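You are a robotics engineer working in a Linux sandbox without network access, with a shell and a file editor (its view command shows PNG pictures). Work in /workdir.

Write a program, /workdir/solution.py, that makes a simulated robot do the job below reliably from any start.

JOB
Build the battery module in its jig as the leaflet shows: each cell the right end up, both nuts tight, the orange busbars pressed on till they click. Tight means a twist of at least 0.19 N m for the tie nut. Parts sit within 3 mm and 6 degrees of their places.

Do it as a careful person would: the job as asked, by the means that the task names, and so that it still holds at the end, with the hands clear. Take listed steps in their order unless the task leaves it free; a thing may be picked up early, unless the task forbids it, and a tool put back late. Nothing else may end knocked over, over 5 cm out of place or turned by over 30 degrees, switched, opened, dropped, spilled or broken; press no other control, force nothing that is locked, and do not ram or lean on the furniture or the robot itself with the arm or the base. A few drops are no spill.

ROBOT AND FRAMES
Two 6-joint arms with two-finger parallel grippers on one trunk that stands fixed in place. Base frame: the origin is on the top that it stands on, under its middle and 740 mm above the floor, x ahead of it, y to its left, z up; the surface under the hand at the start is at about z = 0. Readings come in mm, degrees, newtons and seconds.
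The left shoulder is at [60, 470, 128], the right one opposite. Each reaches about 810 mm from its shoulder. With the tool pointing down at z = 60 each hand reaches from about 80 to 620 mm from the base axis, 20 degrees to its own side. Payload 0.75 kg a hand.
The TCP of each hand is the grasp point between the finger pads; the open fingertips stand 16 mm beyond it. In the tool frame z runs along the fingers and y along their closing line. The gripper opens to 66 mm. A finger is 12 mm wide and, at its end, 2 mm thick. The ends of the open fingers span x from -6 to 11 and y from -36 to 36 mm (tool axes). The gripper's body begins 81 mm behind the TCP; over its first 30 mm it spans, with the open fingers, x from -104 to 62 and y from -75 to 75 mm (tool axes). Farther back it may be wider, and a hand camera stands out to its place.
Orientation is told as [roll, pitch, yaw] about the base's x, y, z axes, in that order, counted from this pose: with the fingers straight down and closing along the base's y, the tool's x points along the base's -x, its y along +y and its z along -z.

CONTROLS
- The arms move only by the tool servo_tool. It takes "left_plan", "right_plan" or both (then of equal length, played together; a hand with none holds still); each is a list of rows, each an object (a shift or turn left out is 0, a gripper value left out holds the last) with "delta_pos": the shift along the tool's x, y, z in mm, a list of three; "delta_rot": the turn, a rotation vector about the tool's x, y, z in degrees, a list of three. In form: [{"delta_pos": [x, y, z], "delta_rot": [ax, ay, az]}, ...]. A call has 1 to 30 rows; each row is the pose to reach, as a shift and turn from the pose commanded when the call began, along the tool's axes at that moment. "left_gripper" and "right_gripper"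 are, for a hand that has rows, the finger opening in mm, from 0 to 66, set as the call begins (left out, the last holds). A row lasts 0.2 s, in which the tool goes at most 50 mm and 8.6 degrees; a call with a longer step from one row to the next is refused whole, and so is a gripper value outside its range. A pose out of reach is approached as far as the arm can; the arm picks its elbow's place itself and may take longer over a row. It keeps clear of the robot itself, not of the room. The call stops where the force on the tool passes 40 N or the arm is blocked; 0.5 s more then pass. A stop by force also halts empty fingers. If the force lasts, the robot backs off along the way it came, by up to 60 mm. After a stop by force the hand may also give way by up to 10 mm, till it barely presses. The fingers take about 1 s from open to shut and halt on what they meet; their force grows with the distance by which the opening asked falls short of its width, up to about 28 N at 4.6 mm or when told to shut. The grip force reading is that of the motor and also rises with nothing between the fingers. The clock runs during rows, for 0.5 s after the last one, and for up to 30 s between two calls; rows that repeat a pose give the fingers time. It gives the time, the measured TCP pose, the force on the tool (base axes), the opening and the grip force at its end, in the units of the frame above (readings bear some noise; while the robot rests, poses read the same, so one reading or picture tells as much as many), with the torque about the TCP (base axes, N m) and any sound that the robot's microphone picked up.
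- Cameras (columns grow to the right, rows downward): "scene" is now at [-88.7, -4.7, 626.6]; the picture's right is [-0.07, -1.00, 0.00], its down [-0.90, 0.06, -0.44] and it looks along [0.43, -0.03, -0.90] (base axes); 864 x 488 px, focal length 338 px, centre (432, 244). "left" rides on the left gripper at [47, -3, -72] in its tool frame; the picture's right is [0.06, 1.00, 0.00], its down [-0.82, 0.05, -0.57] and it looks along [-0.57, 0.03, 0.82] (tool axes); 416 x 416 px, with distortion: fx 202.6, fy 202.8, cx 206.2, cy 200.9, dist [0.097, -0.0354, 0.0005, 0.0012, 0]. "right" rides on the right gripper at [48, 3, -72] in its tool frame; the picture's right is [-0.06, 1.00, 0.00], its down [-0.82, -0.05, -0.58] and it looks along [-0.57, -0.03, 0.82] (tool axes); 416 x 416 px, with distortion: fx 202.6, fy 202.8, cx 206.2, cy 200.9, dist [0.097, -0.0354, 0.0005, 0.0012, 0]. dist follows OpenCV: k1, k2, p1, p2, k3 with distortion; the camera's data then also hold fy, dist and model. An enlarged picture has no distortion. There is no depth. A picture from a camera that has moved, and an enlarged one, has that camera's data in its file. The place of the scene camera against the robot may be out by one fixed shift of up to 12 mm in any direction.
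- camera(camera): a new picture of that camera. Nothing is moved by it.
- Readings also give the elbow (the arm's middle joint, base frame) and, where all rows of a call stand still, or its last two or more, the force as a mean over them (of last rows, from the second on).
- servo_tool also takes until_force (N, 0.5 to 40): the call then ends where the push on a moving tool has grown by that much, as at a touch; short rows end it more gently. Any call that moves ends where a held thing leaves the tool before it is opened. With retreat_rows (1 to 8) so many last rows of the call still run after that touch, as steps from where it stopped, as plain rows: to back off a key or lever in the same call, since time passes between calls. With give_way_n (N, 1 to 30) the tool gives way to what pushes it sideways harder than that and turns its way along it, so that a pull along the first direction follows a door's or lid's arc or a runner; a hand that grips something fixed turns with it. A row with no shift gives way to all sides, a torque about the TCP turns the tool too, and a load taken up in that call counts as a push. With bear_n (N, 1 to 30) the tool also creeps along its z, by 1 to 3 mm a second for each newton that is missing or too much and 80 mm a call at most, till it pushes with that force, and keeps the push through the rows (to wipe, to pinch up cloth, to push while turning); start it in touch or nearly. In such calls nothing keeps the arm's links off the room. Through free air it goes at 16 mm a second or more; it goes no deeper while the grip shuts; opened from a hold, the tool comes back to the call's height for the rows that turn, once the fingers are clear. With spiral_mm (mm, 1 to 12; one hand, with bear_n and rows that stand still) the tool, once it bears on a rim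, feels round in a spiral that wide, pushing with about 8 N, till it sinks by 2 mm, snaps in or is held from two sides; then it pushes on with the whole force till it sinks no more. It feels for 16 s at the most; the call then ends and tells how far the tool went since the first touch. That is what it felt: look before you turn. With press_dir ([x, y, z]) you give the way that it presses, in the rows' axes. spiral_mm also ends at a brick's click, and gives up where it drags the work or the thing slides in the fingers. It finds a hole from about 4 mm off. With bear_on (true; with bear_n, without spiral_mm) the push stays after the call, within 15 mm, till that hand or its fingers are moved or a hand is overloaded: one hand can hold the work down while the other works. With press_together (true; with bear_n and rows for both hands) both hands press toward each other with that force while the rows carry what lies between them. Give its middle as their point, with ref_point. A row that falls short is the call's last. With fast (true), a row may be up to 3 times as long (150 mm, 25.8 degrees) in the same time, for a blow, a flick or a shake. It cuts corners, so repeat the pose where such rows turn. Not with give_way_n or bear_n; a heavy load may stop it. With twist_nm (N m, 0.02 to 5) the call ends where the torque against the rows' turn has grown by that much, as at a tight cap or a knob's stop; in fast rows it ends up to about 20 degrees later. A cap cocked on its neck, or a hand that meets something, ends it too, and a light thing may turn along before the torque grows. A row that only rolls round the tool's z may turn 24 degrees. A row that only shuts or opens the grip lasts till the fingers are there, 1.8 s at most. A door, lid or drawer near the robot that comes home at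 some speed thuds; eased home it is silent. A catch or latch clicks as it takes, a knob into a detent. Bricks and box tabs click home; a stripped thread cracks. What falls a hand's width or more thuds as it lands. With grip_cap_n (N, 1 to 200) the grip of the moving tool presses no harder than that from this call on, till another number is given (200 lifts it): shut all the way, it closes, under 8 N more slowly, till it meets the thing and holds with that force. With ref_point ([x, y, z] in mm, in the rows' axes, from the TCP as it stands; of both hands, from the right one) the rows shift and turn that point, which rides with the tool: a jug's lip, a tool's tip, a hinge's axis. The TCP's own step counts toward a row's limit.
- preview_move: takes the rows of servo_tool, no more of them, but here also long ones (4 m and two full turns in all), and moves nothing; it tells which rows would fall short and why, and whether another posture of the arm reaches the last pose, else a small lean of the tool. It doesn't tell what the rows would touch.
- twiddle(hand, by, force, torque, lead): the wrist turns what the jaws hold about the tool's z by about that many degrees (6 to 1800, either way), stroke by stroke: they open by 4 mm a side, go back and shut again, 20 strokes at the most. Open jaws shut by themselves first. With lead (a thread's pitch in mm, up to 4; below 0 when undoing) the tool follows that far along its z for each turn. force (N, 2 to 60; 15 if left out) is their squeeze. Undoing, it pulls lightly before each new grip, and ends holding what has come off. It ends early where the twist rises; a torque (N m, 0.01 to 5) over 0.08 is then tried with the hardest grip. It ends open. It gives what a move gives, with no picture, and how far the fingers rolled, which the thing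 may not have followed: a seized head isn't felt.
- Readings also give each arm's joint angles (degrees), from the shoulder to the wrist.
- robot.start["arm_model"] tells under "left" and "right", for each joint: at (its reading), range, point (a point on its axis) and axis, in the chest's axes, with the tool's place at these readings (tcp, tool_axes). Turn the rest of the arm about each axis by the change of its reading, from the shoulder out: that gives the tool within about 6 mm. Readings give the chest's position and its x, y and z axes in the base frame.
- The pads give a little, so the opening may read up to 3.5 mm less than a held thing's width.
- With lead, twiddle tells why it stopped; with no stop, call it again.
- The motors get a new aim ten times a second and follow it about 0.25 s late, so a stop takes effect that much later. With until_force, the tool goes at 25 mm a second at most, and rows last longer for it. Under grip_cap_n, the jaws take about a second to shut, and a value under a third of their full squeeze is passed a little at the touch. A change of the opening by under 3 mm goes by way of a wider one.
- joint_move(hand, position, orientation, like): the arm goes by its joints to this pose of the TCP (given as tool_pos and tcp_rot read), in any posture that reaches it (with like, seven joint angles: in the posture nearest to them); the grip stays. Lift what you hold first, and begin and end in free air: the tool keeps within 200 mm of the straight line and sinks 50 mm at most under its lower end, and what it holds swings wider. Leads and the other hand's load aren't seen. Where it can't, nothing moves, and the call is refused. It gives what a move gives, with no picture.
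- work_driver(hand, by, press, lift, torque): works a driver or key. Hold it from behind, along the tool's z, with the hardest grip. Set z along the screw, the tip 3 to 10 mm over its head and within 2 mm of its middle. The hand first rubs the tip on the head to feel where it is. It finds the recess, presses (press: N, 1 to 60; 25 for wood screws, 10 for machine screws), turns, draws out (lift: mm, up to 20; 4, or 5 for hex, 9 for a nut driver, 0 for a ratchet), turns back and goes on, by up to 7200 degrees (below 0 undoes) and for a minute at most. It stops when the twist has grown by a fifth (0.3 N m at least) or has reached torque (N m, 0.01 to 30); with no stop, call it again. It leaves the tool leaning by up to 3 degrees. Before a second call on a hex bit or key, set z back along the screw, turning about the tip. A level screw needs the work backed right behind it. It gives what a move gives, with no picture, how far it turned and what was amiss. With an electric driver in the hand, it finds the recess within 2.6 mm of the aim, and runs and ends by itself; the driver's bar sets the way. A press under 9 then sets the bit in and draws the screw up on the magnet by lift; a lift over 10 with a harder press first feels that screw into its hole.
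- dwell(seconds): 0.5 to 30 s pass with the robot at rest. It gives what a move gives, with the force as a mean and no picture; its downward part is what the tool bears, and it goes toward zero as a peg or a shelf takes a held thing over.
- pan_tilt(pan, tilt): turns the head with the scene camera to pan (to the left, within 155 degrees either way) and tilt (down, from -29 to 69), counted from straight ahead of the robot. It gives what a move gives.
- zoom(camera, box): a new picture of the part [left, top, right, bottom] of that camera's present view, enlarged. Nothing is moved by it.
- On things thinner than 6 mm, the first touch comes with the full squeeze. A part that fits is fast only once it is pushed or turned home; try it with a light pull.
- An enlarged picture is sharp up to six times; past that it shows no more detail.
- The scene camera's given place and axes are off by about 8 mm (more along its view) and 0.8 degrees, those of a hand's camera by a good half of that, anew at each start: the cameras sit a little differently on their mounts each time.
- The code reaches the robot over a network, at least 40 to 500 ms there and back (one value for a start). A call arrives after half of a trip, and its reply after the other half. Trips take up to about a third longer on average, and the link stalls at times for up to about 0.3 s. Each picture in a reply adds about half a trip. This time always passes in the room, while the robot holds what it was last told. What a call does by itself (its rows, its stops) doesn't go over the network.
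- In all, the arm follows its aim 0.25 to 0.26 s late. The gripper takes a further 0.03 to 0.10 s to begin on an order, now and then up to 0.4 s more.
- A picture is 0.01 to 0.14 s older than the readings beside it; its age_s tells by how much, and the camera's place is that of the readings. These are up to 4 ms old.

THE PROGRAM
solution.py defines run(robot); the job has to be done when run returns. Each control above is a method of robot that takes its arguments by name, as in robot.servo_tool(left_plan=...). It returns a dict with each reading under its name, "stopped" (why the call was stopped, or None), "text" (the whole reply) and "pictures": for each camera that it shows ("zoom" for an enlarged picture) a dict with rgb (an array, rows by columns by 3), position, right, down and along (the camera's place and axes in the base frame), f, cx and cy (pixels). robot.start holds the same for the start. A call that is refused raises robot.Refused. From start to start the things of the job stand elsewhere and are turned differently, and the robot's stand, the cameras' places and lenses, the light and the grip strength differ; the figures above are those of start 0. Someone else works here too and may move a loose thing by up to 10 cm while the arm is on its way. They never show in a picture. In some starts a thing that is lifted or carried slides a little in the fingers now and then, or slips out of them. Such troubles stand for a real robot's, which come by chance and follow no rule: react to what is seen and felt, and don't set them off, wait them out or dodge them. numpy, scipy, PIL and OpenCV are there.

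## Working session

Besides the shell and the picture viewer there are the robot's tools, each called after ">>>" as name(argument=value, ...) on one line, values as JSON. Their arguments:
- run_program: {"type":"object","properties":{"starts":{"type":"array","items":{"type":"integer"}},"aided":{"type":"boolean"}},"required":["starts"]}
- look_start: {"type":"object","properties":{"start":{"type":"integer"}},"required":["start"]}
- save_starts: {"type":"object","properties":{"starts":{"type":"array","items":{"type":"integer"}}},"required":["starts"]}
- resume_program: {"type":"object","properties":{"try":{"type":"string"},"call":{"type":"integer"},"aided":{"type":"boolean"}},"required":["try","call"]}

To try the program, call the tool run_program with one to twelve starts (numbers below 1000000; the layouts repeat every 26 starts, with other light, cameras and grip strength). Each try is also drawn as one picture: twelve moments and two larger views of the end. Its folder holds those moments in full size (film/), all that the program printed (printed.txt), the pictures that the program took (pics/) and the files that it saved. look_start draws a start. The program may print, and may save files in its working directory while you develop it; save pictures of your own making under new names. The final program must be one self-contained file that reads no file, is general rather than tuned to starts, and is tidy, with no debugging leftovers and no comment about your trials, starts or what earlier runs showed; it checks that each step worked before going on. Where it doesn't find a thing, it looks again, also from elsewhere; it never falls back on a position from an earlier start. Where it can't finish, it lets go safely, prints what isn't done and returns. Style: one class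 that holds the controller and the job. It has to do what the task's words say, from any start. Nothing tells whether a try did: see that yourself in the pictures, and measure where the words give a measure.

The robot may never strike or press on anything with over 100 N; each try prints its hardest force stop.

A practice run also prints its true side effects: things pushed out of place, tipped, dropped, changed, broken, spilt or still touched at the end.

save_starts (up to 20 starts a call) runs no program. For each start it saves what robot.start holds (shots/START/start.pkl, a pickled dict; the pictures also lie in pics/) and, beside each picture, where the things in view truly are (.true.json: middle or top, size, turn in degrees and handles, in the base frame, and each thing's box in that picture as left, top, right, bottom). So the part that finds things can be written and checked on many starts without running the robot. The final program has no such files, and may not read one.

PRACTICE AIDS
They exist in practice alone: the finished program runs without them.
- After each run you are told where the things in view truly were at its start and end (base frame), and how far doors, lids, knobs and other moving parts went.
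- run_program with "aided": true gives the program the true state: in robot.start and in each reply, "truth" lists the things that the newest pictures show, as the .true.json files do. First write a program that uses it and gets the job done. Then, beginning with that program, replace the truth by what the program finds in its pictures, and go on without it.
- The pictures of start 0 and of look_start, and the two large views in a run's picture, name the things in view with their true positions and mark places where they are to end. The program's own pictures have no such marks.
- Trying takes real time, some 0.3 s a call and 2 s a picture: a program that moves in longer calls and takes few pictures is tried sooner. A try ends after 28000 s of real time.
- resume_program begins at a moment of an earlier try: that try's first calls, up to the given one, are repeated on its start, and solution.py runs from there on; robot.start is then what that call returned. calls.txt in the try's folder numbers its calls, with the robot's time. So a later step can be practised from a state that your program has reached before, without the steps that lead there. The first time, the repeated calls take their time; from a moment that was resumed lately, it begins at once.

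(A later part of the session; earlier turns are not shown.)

```bash
cd /workdir && sed -n 810,1325p solution.py
```

```text
    def __init__(self, robot):
        self.robot = robot
        self.bodies, self.cov = [], np.zeros((0, 0))
        self.head = self.add_body('scene')
        self.arms = [self.add_arm(name, side) for name, side in (('left', 1), ('right', -1))]
        self.parts, self.spare = [], []
        self.doubted, self.searched, self.tried = [], [], []  # finds, searches and grips that came to nothing
        self.todo, self.built, self.placed, self.clicked = list(LEAFLET), {}, None, False
        self.stand = self.add_body('stand')
        for camera in [self.head] + [arm.camera for arm in self.arms]:
            camera.lens = make_view(robot.start['pictures'][camera.kind])
        self.take_in(robot.start)

    # ------------------------------------------------------------ the filter
    # A body has a pose T in its parent's frame and six entries in the filter: a shift and a turn.

    def add_body(self, kind, parent=None, T=None, doubt=np.zeros(6)):
        size = len(self.cov)
        body = Record(kind=kind, slot=slice(size, size + 6), shape=MODELS.get(kind), arm=None, floor=-99.0,
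                      fallen=False, end_on=False)
        self.bodies.append(body)
        self.cov = np.pad(self.cov, (0, 6))
        self.put(body, parent, np.eye(4) if T is None else T, doubt)
        return body

    def add_arm(self, name, side):
        start = self.robot.start
        chain = make_chain(start['arm_model'][name], start['chest position'], LEAN_BACK if side > 0 else 60.0)
        arm = Record(name=name, side=side, chain=chain, q=chain.rest, aim=chain.rest, load=None, opening=None,
                     parked=False, stopped=True, offsets=np.zeros(6),
                     lag=LAG.copy(), lag_cov=np.array([np.diag(doubt ** 2) for doubt in LAG_DOUBT]))
        arm.sense = np.sign(chain.axes[5] @ chain.tool[:3, 2])  # of the last joint, about the tool's z
        arm.base = self.add_body('base', doubt=[1.0, 1.0, 1.0, 0.1, 0.1, 0.1])
        arm.joints = self.add_body('joints', arm.base, doubt=np.full(6, 1.5))
        arm.joints.arm = arm
        arm.tool = self.add_body('tool', arm.joints, doubt=WOBBLE)
        arm.fingers = self.add_body('fingers', arm.tool)
        mount = inv(read_pose(start, name)) @ camera_pose(start['pictures'][name])
        arm.camera = self.add_body(name, arm.tool, mount, [4.5, 4.5, 5.0, 0.6, 0.6, 0.6])
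        return arm

    def put(self, body, parent, T, doubt):
        """Forgets what was known about a body's pose and begins anew."""
        body.parent, body.T = parent, T
        self.cov[body.slot] = self.cov[:, body.slot] = 0.0
        self.loosen(body, doubt)

    def loosen(self, body, doubt, pivot=None):
        """The body may have moved by so much, turning about a point of its parent's frame or about its origin."""
        rates = np.eye(6) if pivot is None else lever(body.T[:3, 3] - pivot)
        self.cov[body.slot, body.slot] += rates @ np.diag(np.square(doubt)) @ rates.T

    def locate(self, body):
        """A body's pose in the base frame, and its step for each entry of the filter."""
        if body is None:
            return np.eye(4), np.zeros((6, len(self.cov)))
        outer, rates = self.locate(body.parent)
        inner, own = forward(body.arm.chain, body.arm.q + body.arm.offsets) if body.arm else (body.T, np.eye(6))
        T = outer @ inner
        rates = lever(T[:3, 3] - outer[:3, 3]) @ rates
        rates[:, body.slot] += turned(outer[:3, :3]) @ own
        return T, rates

    def where(self, body):
        return self.locate(body)[0]

    def between(self, frame, body):
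        """Like locate, but in the frame of another body."""
        (A, by_frame), (B, by_body) = self.locate(frame), self.locate(body)
        return inv(A) @ B, turned(A[:3, :3].T) @ (by_body - lever(B[:3, 3] - A[:3, 3]) @ by_frame)

    def hand_over(self, body, parent):
        """From now on the body moves with another parent."""
        T, rates = self.between(parent, body)
        change = np.eye(len(self.cov))
        change[body.slot] = rates
        body.parent, body.T, self.cov = parent, T, change @ self.cov @ change.T

    def correct(self, rates, information, pull, noise):
        """Takes in a measurement of six values that change with the filter's entries at these rates."""
        shared = self.cov @ rates.T
        gain = shared @ np.linalg.inv(np.eye(6) + information @ (rates @ shared + noise))
        self.cov = self.cov - gain @ information @ shared.T
        self.cov = (self.cov + self.cov.T) / 2
        for body, step in zip(self.bodies, (gain @ pull).reshape(-1, 6)):
            if body.arm:
                body.arm.offsets = body.arm.offsets + step
            else:
                body.T = nudge(body.T, step)

    def moved_to(self, arm, T, near):
        """Notes a reading of the tool's pose; the part of its error that depends on the posture fades."""
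        q = inverse(arm.chain, T, near)
        step = gap(T, forward(arm.chain, arm.q)[0])
        keep = np.exp(-(norm(step[:3]) + 2 * norm(step[3:])) / WOBBLE_RANGE)
        arm.q, arm.tool.T = q, nudge(np.eye(4), keep * gap(arm.tool.T, np.eye(4)))
        self.cov[arm.tool.slot] *= keep
        self.cov[:, arm.tool.slot] *= keep
        self.loosen(arm.tool, WOBBLE * np.sqrt(1 - keep ** 2))

    # ------------------------------------------------------------ seeing

    def picture(self, camera, points=None):
        """A view from a camera, enlarged around the given points of the base frame."""
        box = [0, 0, *camera.lens.size.tolist()]
        if points is not None:
            box = frame_around(camera.lens, apply(inv(self.where(camera)), points), 5.0 if camera is self.head else 2.0)
        view = make_view(self.robot.zoom(camera=camera.kind, box=box)['pictures']['zoom'])
        view.camera = camera
        return view

    def in_sight(self, view, body, points):
        """Which of a body's points are in a view, with nothing else that is known in front of them."""
        camera, points = self.where(view.camera), apply(self.where(body), points)
        shown = in_picture(view, apply(inv(camera), points)) & (points[:, 2] > body.floor)
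        for other in self.parts + [arm.fingers for arm in self.arms]:
            if other is not body and shown.any():
                inward = inv(self.where(other))
                eye, ends = apply(inward, camera[:3, 3]), apply(inward, points[shown])
                if other.kind == body.kind == 'busbar':  # an edge does not show against the same colour either
                    ends = 2 * ends - eye
                shown[shown] = ~hidden(other.shape, eye, ends, 1.0)
        return shown

    def has_marks(self, view, body, T):
        """Whether a loose body that lies at T in the camera's axes has its colours at the right ends."""
        for points, red in body.shape.marks if body.parent is None else ():
            points = points[self.in_sight(view, body, points) & ~hidden(body.shape, inv(T)[:3, 3], points, -0.6)]
            if len(points) > 3 and (np.median(pixels_at(view, view.tints[..., RED], apply(T, points))) > 0.18) != red:
                return False
        return True

    def fit(self, view, body, within=None):
        """Looks for a body where it is expected in a view, or only within so many mm (across the view) and degrees."""
        expected, rates = self.between(view.camera, body)
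        samples = facing(body.shape, inv(expected)[:3, 3])
        shown = self.in_sight(view, body, samples[0])
        if body.end_on and view.camera is not self.head:  # only its long edges are sure to stand out
            shown &= abs(samples[1][:, 0]) > 0.7
        samples = [column[shown] for column in samples]
        samples[4] |= body.fallen & (samples[3] != LIGHT)  # it shows little but its flanks
        if samples[4].sum() < 14:
            return None
        noise = np.diag(np.square([0.1 + 0.0005 * norm(expected[:3, 3])] * 3 + [0.1] * 3))
        depth = np.outer(expected[:3, 3], expected[:3, 3])
        noise[:3, :3] += depth * (0.003 * (view.camera is self.head)) ** 2
        if body.kind == 'plate' and body.parent and body.parent.kind == 'tool':
            blind = [0, 9, 0, 9, 0, 9] if view.camera is self.head else [16, 0, 16, 0, 16, 0]  # side-on or end-on
            noise += turned(expected[:3, :3]) @ np.diag(blind) @ turned(expected[:3, :3]).T
        cov = rates @ self.cov @ rates.T + noise
        if within:
            cov = np.linalg.inv(np.linalg.inv(cov) + (np.eye(6) - np.pad(depth / depth.trace(), (0, 3))) / within ** 2)
        fit = fit_pose(view, samples, expected, cov, body.shape.bevel)
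        fit.rates, fit.noise = rates, noise
        fit.good = (fit.share > LEAST_SHARE and fit.surprise < 5.5
                    and self.has_marks(view, body, nudge(expected, fit.step)))
        return fit

    def match(self, view, body, within=None):
        """Takes in what a view shows of a body: True if seen, False if not there, None if out of sight."""
        fit = self.fit(view, body, within)
        if fit and fit.good:
            self.correct(fit.rates, fit.information, fit.pull, fit.noise)
        return fit and fit.good

    def around(self, part, margin=15.0):
        corners = part.shape.corners
        return apply(self.where(part), box(*np.c_[corners.min(0) - margin, corners.max(0) + margin]))

    def inspect(self, camera, part, points):
        """Whether a picture around some points shows a part; whatever else is near is matched too."""
        near = [other for other in self.parts if other is not part and other.kind != 'leaflet'
                and norm(self.where(other)[:3, 3] - points.mean(0)) < 170]
        landmarks = []
        if camera is self.head:
            self.loosen(camera, [1.5, 1.5, 1.5, 0.1, 0.1, 0.1])
            landmarks = [other for other in near if other.kind in ('jig', 'lower')]
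        view = self.picture(camera, points)
        order = landmarks + [part] + [other for other in near if other not in landmarks]
        return [self.match(view, body) for body in order][len(landmarks)]

    # ------------------------------------------------------------ moving

    def take_in(self, reply):
        self.reply = reply
        for sound in re.findall('snap|click|pop', reply['text'].partition('heard')[2]):
            self.clicked = sound != 'pop'
        for arm in self.arms:
            self.moved_to(arm, read_pose(reply, arm.name), np.array(reply[arm.name + '_joint angles'])[JOINTS])
            opening = reply[arm.name + '_grip_width']
            if arm.opening is None or abs(opening - arm.opening) > 0.2:
                arm.opening, arm.fingers.shape = opening, finger_model(opening)

    def call(self, control, **arguments):
        self.take_in(getattr(self.robot, control)(**arguments))
        return self.reply

    def as_read(self, arm, goal):
        """The pose that the arm reads when its tool truly is at the goal."""
        inner = inv(arm.base.T) @ goal @ inv(arm.tool.T)
        chain = Record(**{**vars(arm.chain), 'rest': arm.chain.rest - arm.offsets})
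        return chain, inner

    def set_aim(self, arm):
        """Gives the arm a known aim again, about where it stands; rows count from the aim."""
        aim = self.lead(arm, arm.q, np.zeros(6)).clip(arm.chain.low, arm.chain.high)
        T = forward(arm.chain, aim)[0]
        angles = Rotation.from_matrix(T[:3, :3] @ DOWN).as_euler('xyz', degrees=True)
        self.call('joint_move', hand=arm.name, position=T[:3, 3].tolist(), orientation=angles.tolist(),
                  like=np.insert(arm.q, 2, 0.0).tolist())
        arm.aim, arm.stopped = aim, False

    def play(self, arm, aims, opening=None):
        """Sends joint aims as rows; False if the arm was stopped on the way."""
        aims = within_steps(arm.chain, [arm.aim] + aims)
        grip = {} if opening is None else {arm.name + '_gripper': float(opening)}
        for first in range(0, len(aims), 20):
            inward, some = inv(forward(arm.chain, arm.aim)[0]), aims[first:first + 20]
            steps = [gap(inward @ forward(arm.chain, aim)[0], np.eye(4)) for aim in some]
            if not self.servo(arm, [row(step[:3], step[3:]) for step in steps], **grip):
                return False
            arm.aim = some[-1]
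        return True

    def servo(self, arm, rows, **options):
        """One call of rows; after a stop, the arm's aim is where it stands."""
        reply = self.call('servo_tool', **{arm.name + '_plan': rows}, **options)
        stopped = reply['stopped'] or 'out of reach' in reply['text']
        if stopped:
            arm.aim, arm.stopped = arm.q, True
        return not stopped

    def roll(self, arm, angle, **options):
        """Turns the tool about its z with the last joint alone; False if it was stopped."""
        aim, count = arm.aim + arm.sense * angle * np.eye(6)[5], int(abs(angle) / 20) + 1
        rows = [row(turn=angle * min(k / count, 1.0) * Z) for k in range(1, count + 2)]
        done = self.servo(arm, rows, **options)
        arm.aim = aim if done else arm.aim
        return done

    def lag_terms(self, arm, q, ways):
        return lag_terms(arm.chain, q, ways, KINDS[arm.load.kind].mass if arm.load else 0.0)

    def lead(self, arm, q, ways):
        """The aim at which joints that move these ways come to rest at q."""
        return q + (self.lag_terms(arm, q, ways) * arm.lag).sum(1)

    def follow(self, arm, path, opening=None, free=True):
        """Leads each joint along a path by as much as it trails; free moves also teach how much that is."""
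        start, steps, arm.parked = arm.q, np.diff([arm.q] + path, axis=0), False
        ways = np.clip(steps * len(path) / 0.08, -1, 1)
        aims = [self.lead(arm, q, way) for q, way in zip([start] + path, [ways[0], *ways])]
        done = self.play(arm, aims + aims[-1:], opening)
        if free and not done and arm.load and not self.holds(arm):
            raise RuntimeError('it has slipped out of the hand')
        if free and (not done or abs(path[-1] - arm.q).max() > 6):
            arm.stopped = True
            raise RuntimeError(f'the {arm.name} arm did not get where it was sent')
        touching = self.reply[arm.name + '_force'][2] > 11
        if free and touching and forward(arm.chain, arm.q)[0][2, 3] > forward(arm.chain, path[-1])[0][2, 3] + 5:
            raise RuntimeError(f'something is in the way of the {arm.name} hand')
        if free and not touching:
            terms = self.lag_terms(arm, arm.q, ways[-1])
            for lag, cov, term, miss in zip(arm.lag, arm.lag_cov, terms, path[-1] - arm.q):
                cov[0, 0] += 0.05 ** 2
                gain = cov @ term / (term @ cov @ term + 0.18 ** 2) * abs(term[2])
                lag += gain * np.clip(miss, -1.0, 1.0)
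                cov -= np.outer(gain, term @ cov)

    def move(self, arm, goal, pace=20.0, free=True):
        """A straight move of the tool; one that is not free may touch something."""
        chain, inner = self.as_read(arm, goal)
        self.follow(arm, straight(chain, arm.q, inner, pace), free=free)

    def lift(self, arm, height):
        """Up and out of touch."""
        self.move(arm, raised(self.where(arm.tool), height), 8.0, free=False)

    def settle(self, arm, goal, points, tolerance):
        """Moves again until some points of the tool's frame are where the goal has them."""
        for _ in range(8):
            miss = apply(self.where(arm.tool), points) - apply(goal, points)
            if np.linalg.norm(miss * (1, 1, 0.35), axis=1).max() < tolerance:
                return
            self.move(arm, goal)

    def travel(self, arm, goal, opening=None):
        """Up, across above everything on the table, and down."""
        if apply(goal, HAND)[:, :2].max() > FARTHEST:
            raise RuntimeError('it is too near a wall')
        if arm.stopped:
            self.set_aim(arm)
        chain, inner = self.as_read(arm, goal)
        load = [apply(arm.load.T, arm.load.shape.corners)] if arm.load else []
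        points = np.vstack([arm.fingers.shape.corners] + load)

        def above(T):
            return raised(T, max(0.0, CLEAR_HEIGHT - apply(T, points)[:, 2].min()))
        up = straight(chain, arm.q, above(forward(chain, arm.q)[0]), 25.0)
        over = posture(chain, above(inner))
        self.follow(arm, up + swing(chain, up[-1], over, points) + straight(chain, over, inner, 20.0), opening)

    def grip(self, arm, opening):
        self.play(arm, [arm.aim] * (5 if opening == 0 else 3), opening)

    def park(self, but=None):
        for arm in self.arms:
            if arm is not but and not arm.parked:
                self.travel(arm, hand_pose((330, 440 * arm.side, 230), 180))
                arm.parked = True

    # ------------------------------------------------------------ finding the parts

    def aim_head(self, pan, tilt):
        self.call('pan_tilt', pan=pan, tilt=tilt)
        told = camera_pose(self.robot.camera(camera='scene')['pictures']['scene'])
        self.put(self.head, None, told, [10, 10, 10, 0.7, 0.7, 0.7])

    def add_part(self, kind, T, doubt=None):
        """A loose part that is about there."""
        part = self.spare.pop() if self.spare else self.add_body(kind)
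        part.kind, part.shape, part.floor = kind, MODELS[kind], KINDS[kind].floor
        part.fallen = part.end_on = False
        self.put(part, None, T, KINDS[kind].resting if doubt is None else doubt)
        self.parts.append(part)
        return part

    def forget(self, part):
        self.parts.remove(part)
        self.placed = None if part is self.placed else self.placed
        self.spare.append(part)

    def loose(self, kind):
        return [part for part in self.parts if part.kind == kind and part.parent is None]

    def missing(self):
        """How many more of each kind have to be found."""
        wanted = Counter(['jig', 'leaflet'] + [place.kind for place in self.todo[bool(self.placed):]])
        return {kind: wanted[kind] - len(self.loose(kind)) for kind in KINDS if wanted[kind] > len(self.loose(kind))}

    def depth_in(self, part, points):
        return depth_in(part.shape, apply(inv(self.where(part)), points))

    def is_taken(self, T):
        """Whether a known thing already is where another would stand."""
        spots = [T[:3, 3] + height * Z for height in (4, 12)]
        return any(self.depth_in(other, spots).max() > -6 for other in self.parts)

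    def find(self, kind, views, least=SURE_GRADE):
        """Adds the best places for the missing parts of a kind in views of the table, if they earn that grade."""
        spec, count, spots, graded = KINDS[kind], self.missing().get(kind, 0), [], []
        for view, area in views if count else []:
            found = search_table(view, self.where(view.camera), MODELS[kind], spec.level, area, spec.yaws, spec.grid)
            if kind == 'lower':  # only their colours tell its ends apart
                found += [(score, T @ pose(yaw=180)) for score, T in found]
            spots += [(score, T, view) for score, T in found if score > 0.3]
        for score, T, view in sorted(spots, key=lambda spot: -spot[0]):
            if len(graded) < 2 * count + 6 and not self.is_taken(T):
                part = self.add_part(kind, T)
                fit = self.fit(view, part, within=1.5 + spec.grid)
                if fit and fit.good and score + fit.share > least:
                    doubts = sum(norm(T[:3, 3] - spot) < 8 for spot in self.doubted)
                    graded.append((score + fit.share - 0.3 * doubts, T, view))
                self.forget(part)
        for grade, T, view in sorted(graded, key=lambda spot: -spot[0]):
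            if kind in self.missing() and not self.is_taken(T):
                part = self.add_part(kind, T)
                if not self.match(view, part, within=1.5 + spec.grid):
                    self.forget(part)

    def clue(self, view, spot):
        """The colours in a view of a spot that no known part explains."""
        inward, unknown = inv(self.where(view.camera)), np.ones(view.size[::-1], np.uint8)
        for part in self.parts:
            corners = apply(inward @ self.where(part), part.shape.corners)
            if part.kind not in ('jig', 'lower', 'upper') and corners[:, 2].min() > 20:
                cv2.fillConvexPoly(unknown, cv2.convexHull(project(view, corners).astype(np.int32)), 0)
        colours = np.float32((colour_masks(view) - 0.3) * cv2.erode(unknown, np.ones((7, 7), np.uint8))[..., None])
        return Record(view=view, inward=inward,
                      colours=cv2.GaussianBlur(colours, (0, 0), 4.0 * view.f / apply(inward, spot)[2]))

    def find_stray(self, kinds, views):
        """Adds a cell or nut that has got away, however it lies: where the most of its colour is unexplained."""
        spec, best = KINDS[kinds[0]], Record(colour=0.15, spot=None)
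        for view, (x, y) in views:
            grid = box(np.arange(*x, 4.0), np.arange(*y, 4.0), [spec.top / 2])
            clue = self.clue(view, grid.mean(0))
            colour = colours_at([clue], grid)[:, spec.colour] * (grid[:, :2].max(1) < FARTHEST - 90)
            for spot in self.searched:
                colour[np.linalg.norm(grid - spot, axis=1) < 25] *= 0.6
            if colour.max() > best.colour:
                best = Record(colour=colour.max(), spot=grid[colour.argmax()], clue=clue)
        if best.spot is None:
            return
        self.searched.append(best.spot)
        clues = [best.clue]
        for arm in self.look_round(best.spot):
            view = self.picture(arm.camera, best.spot + box(*[(-80, 80)] * 3))
            for part in self.parts:
                self.match(view, part)
            clues.append(self.clue(view, best.spot))
        for part in self.stray_cells(kinds, clues, best.spot) if spec is CELL else [self.stray_nut(clues, best.spot)]:
            part.fallen = lean(part.T) > 18
            if self.match(view, part):
                self.match(best.clue.view, part)
                self.searched.pop()
                break
            self.forget(part)
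        self.park()

    def stray_cells(self, kinds, clues, near):
        """Adds the cell that some clues show, first with one and then with the other end as its top."""
        middle, axis = search_cell(clues, near)
        kind = max(kinds, key=lambda kind: 0.7 - axis[2] if kind == 'minus' else axis[2])
        for up in (axis, -axis) if kind == 'plus' else (-axis, axis):
            level = np.cross(up, Z) / norm(np.cross(up, Z))
            T = pose(middle - up * CELL_LENGTH / 2, np.c_[np.cross(level, up), level, up])
            cell = self.add_part(kind, T, np.zeros(6))
            self.loosen(cell, [3, 3, 7, 8, 8, 6], middle)
            cell.floor = cell.floor if abs(up[2]) > 0.7 else -99.0
            yield cell

    def stray_nut(self, clues, near):
        """Adds the nut that some clues show, on the table or on another part."""
        grid = near * (1, 1, 0) + box(*[np.arange(-70, 70, 2.0)] * 2, np.arange(10, 110, 4.0))
        brass = colours_at(clues, grid)[:, NUT.colour]
        middle = grid[(brass > brass.max() - 0.2) & (abs(grid - grid[brass.argmax()]).max(1) < 15)].mean(0)
        below = middle - np.outer(np.arange(0, middle[2], 0.5), Z)
        solid = np.any([self.depth_in(part, below) > 0 for part in self.parts], axis=0)
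        spot = below[solid.argmax() if solid.any() else -1]
        return self.add_part('nut', search_nut(clues[1:], spot), [2, 2, 1, 1, 1, 8])

    def look_round(self, spot):
        """Brings a hand's camera to three sides of a spot, where there is room; gives its arm each time."""
        def cost(tour):
            return sum(stop.strain + 0.3 * abs(stop.turn - turn) for stop, turn in zip(tour, (-70, 0, 70)))
        tours = []
        for arm in self.arms:
            stops = []
            for turn in range(-140, 141, 35):
                yaw = heading(arm.chain.points[0] - spot) + turn
                goal = hand_pose(apply(pose(spot, yaw=yaw), (70, 0, 140)), yaw)
                stops.append(Record(arm=arm, turn=turn, goal=goal, strain=self.strain(arm, goal)))
            tours += itertools.combinations(stops, 3)
        first, middle, last = min(tours, key=cost)
        for stop in (last, first, middle):
            self.park(but=stop.arm)
            self.travel(stop.arm, stop.goal, 66)
            yield stop.arm

    def area_view(self, x, y):
        """An enlarged scene picture of an area of the table, with that area."""
        return self.picture(self.head, box(np.add(x, (-90, 90)), np.add(y, (-60, 60)), (0,))), (x, y)

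    def survey(self):
        """Checks where the loose parts are and finds the missing ones, with the hands' cameras if need be."""
        self.park()
        views = [self.area_view(x, y) for x in ((-80, 150), (150, 380), (380, 620))
                 for y in ((-660, -220), (-220, 220), (220, 660))]
        for part in [part for kind in KINDS if kind not in ('jig', 'leaflet') for part in self.loose(kind)]:
            fits = [self.fit(view, part) for view, _ in views]
            if any(fits) and not any(fit.good for fit in fits if fit):
                self.forget(part)
        for spec in (CELL, CELL, NUT) if self.built else ():
            short = [kind for kind in Counter(self.missing()).elements() if KINDS[kind] is spec]
            if 0 < len(short) <= 2:
                self.find_stray(short, views)
        for kind in self.missing():
            if kind == 'minus' and self.loose('plus'):  # their tray shows them best in a picture of its own
                spots = np.array([self.where(cell)[:2, 3] for cell in self.loose('plus')])
                x, y = np.c_[spots.min(0) - 60, spots.max(0) + 60]
                views.insert(0, (self.picture(self.head, box(x, y, (20, 74))), (x, y)))
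            self.find(kind, views)
        for arm in self.arms:
            for x, y in ((380, 330), (330, 90), (150, 200)):
                if set(self.missing()) - {'leaflet'}:
                    self.look_from_above(arm, x, y * arm.side)
        self.park()
        for kind in self.missing():
            self.find(kind, views, 0.0)

    def look_from_above(self, arm, x, y):
        """Looks for the missing parts with a hand's camera."""
        self.park(but=arm)
        self.travel(arm, hand_pose((x, y, 230), heading((x, y) - arm.chain.points[0, :2]), 0), 66)
        view = self.picture(arm.camera)
        for part in list(self.parts):
            self.match(view, part)
        for kind in self.missing():
            self.find(kind, [(view, ((x - 220, x + 220), (y - 220, y + 220)))])

    def bare_spots(self, radius):
        """Points in front of the robot around which the scene camera shows nothing but table."""
        self.park()
        view, (x, y) = self.area_view((40, 460), (-330, 330))
        grid = np.stack(np.meshgrid(np.arange(*x, 2.0), np.arange(*y, 2.0), [0.0], indexing='ij'), -1)[:, :, 0]
        u = project(view, apply(inv(self.where(self.head)), grid)).astype(np.float32)
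        flat = cv2.remap(view.tints[..., 1:], u[..., 0], u[..., 1], cv2.INTER_LINEAR)
        unlike = abs(flat - np.median(flat, axis=(0, 1))) * (0.4, 1, 1, 1) > 0.15
        edge = abs(flat - cv2.blur(flat, (5, 5))) > 0.06
        room = 2 * cv2.distanceTransform(np.pad(~(unlike | edge).any(2), 1).astype(np.uint8), cv2.DIST_L2, 5)
        return grid[::12, ::12][room[1:-1:12, 1:-1:12] > radius]

    def calibrate(self, arm):
        """Learns where the hand's camera sits from the fingers, and the joints' errors from views of the jig."""
        for opening in (24, 66):
            self.grip(arm, opening)
            tips = apply(self.where(arm.tool), box((-9, 9), (-opening, opening), (-20, 16)))
            self.match(self.picture(arm.camera, tips), arm.fingers)
        jig = self.built['jig']
        for turn, tilt, height in ((0, 15, 190), (40, 5, 160), (-35, 20, 160)):
            centre = self.where(jig)[:3, 3]
            back = (arm.chain.points[0] - centre) * (1, 1, 0)
            at = centre + back / norm(back) * max(60.0, norm(back) - 470) + height * Z
            self.travel(arm, hand_pose(at, heading(back) + turn, tilt))
            self.inspect(arm.camera, jig, self.around(jig, 150))
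```

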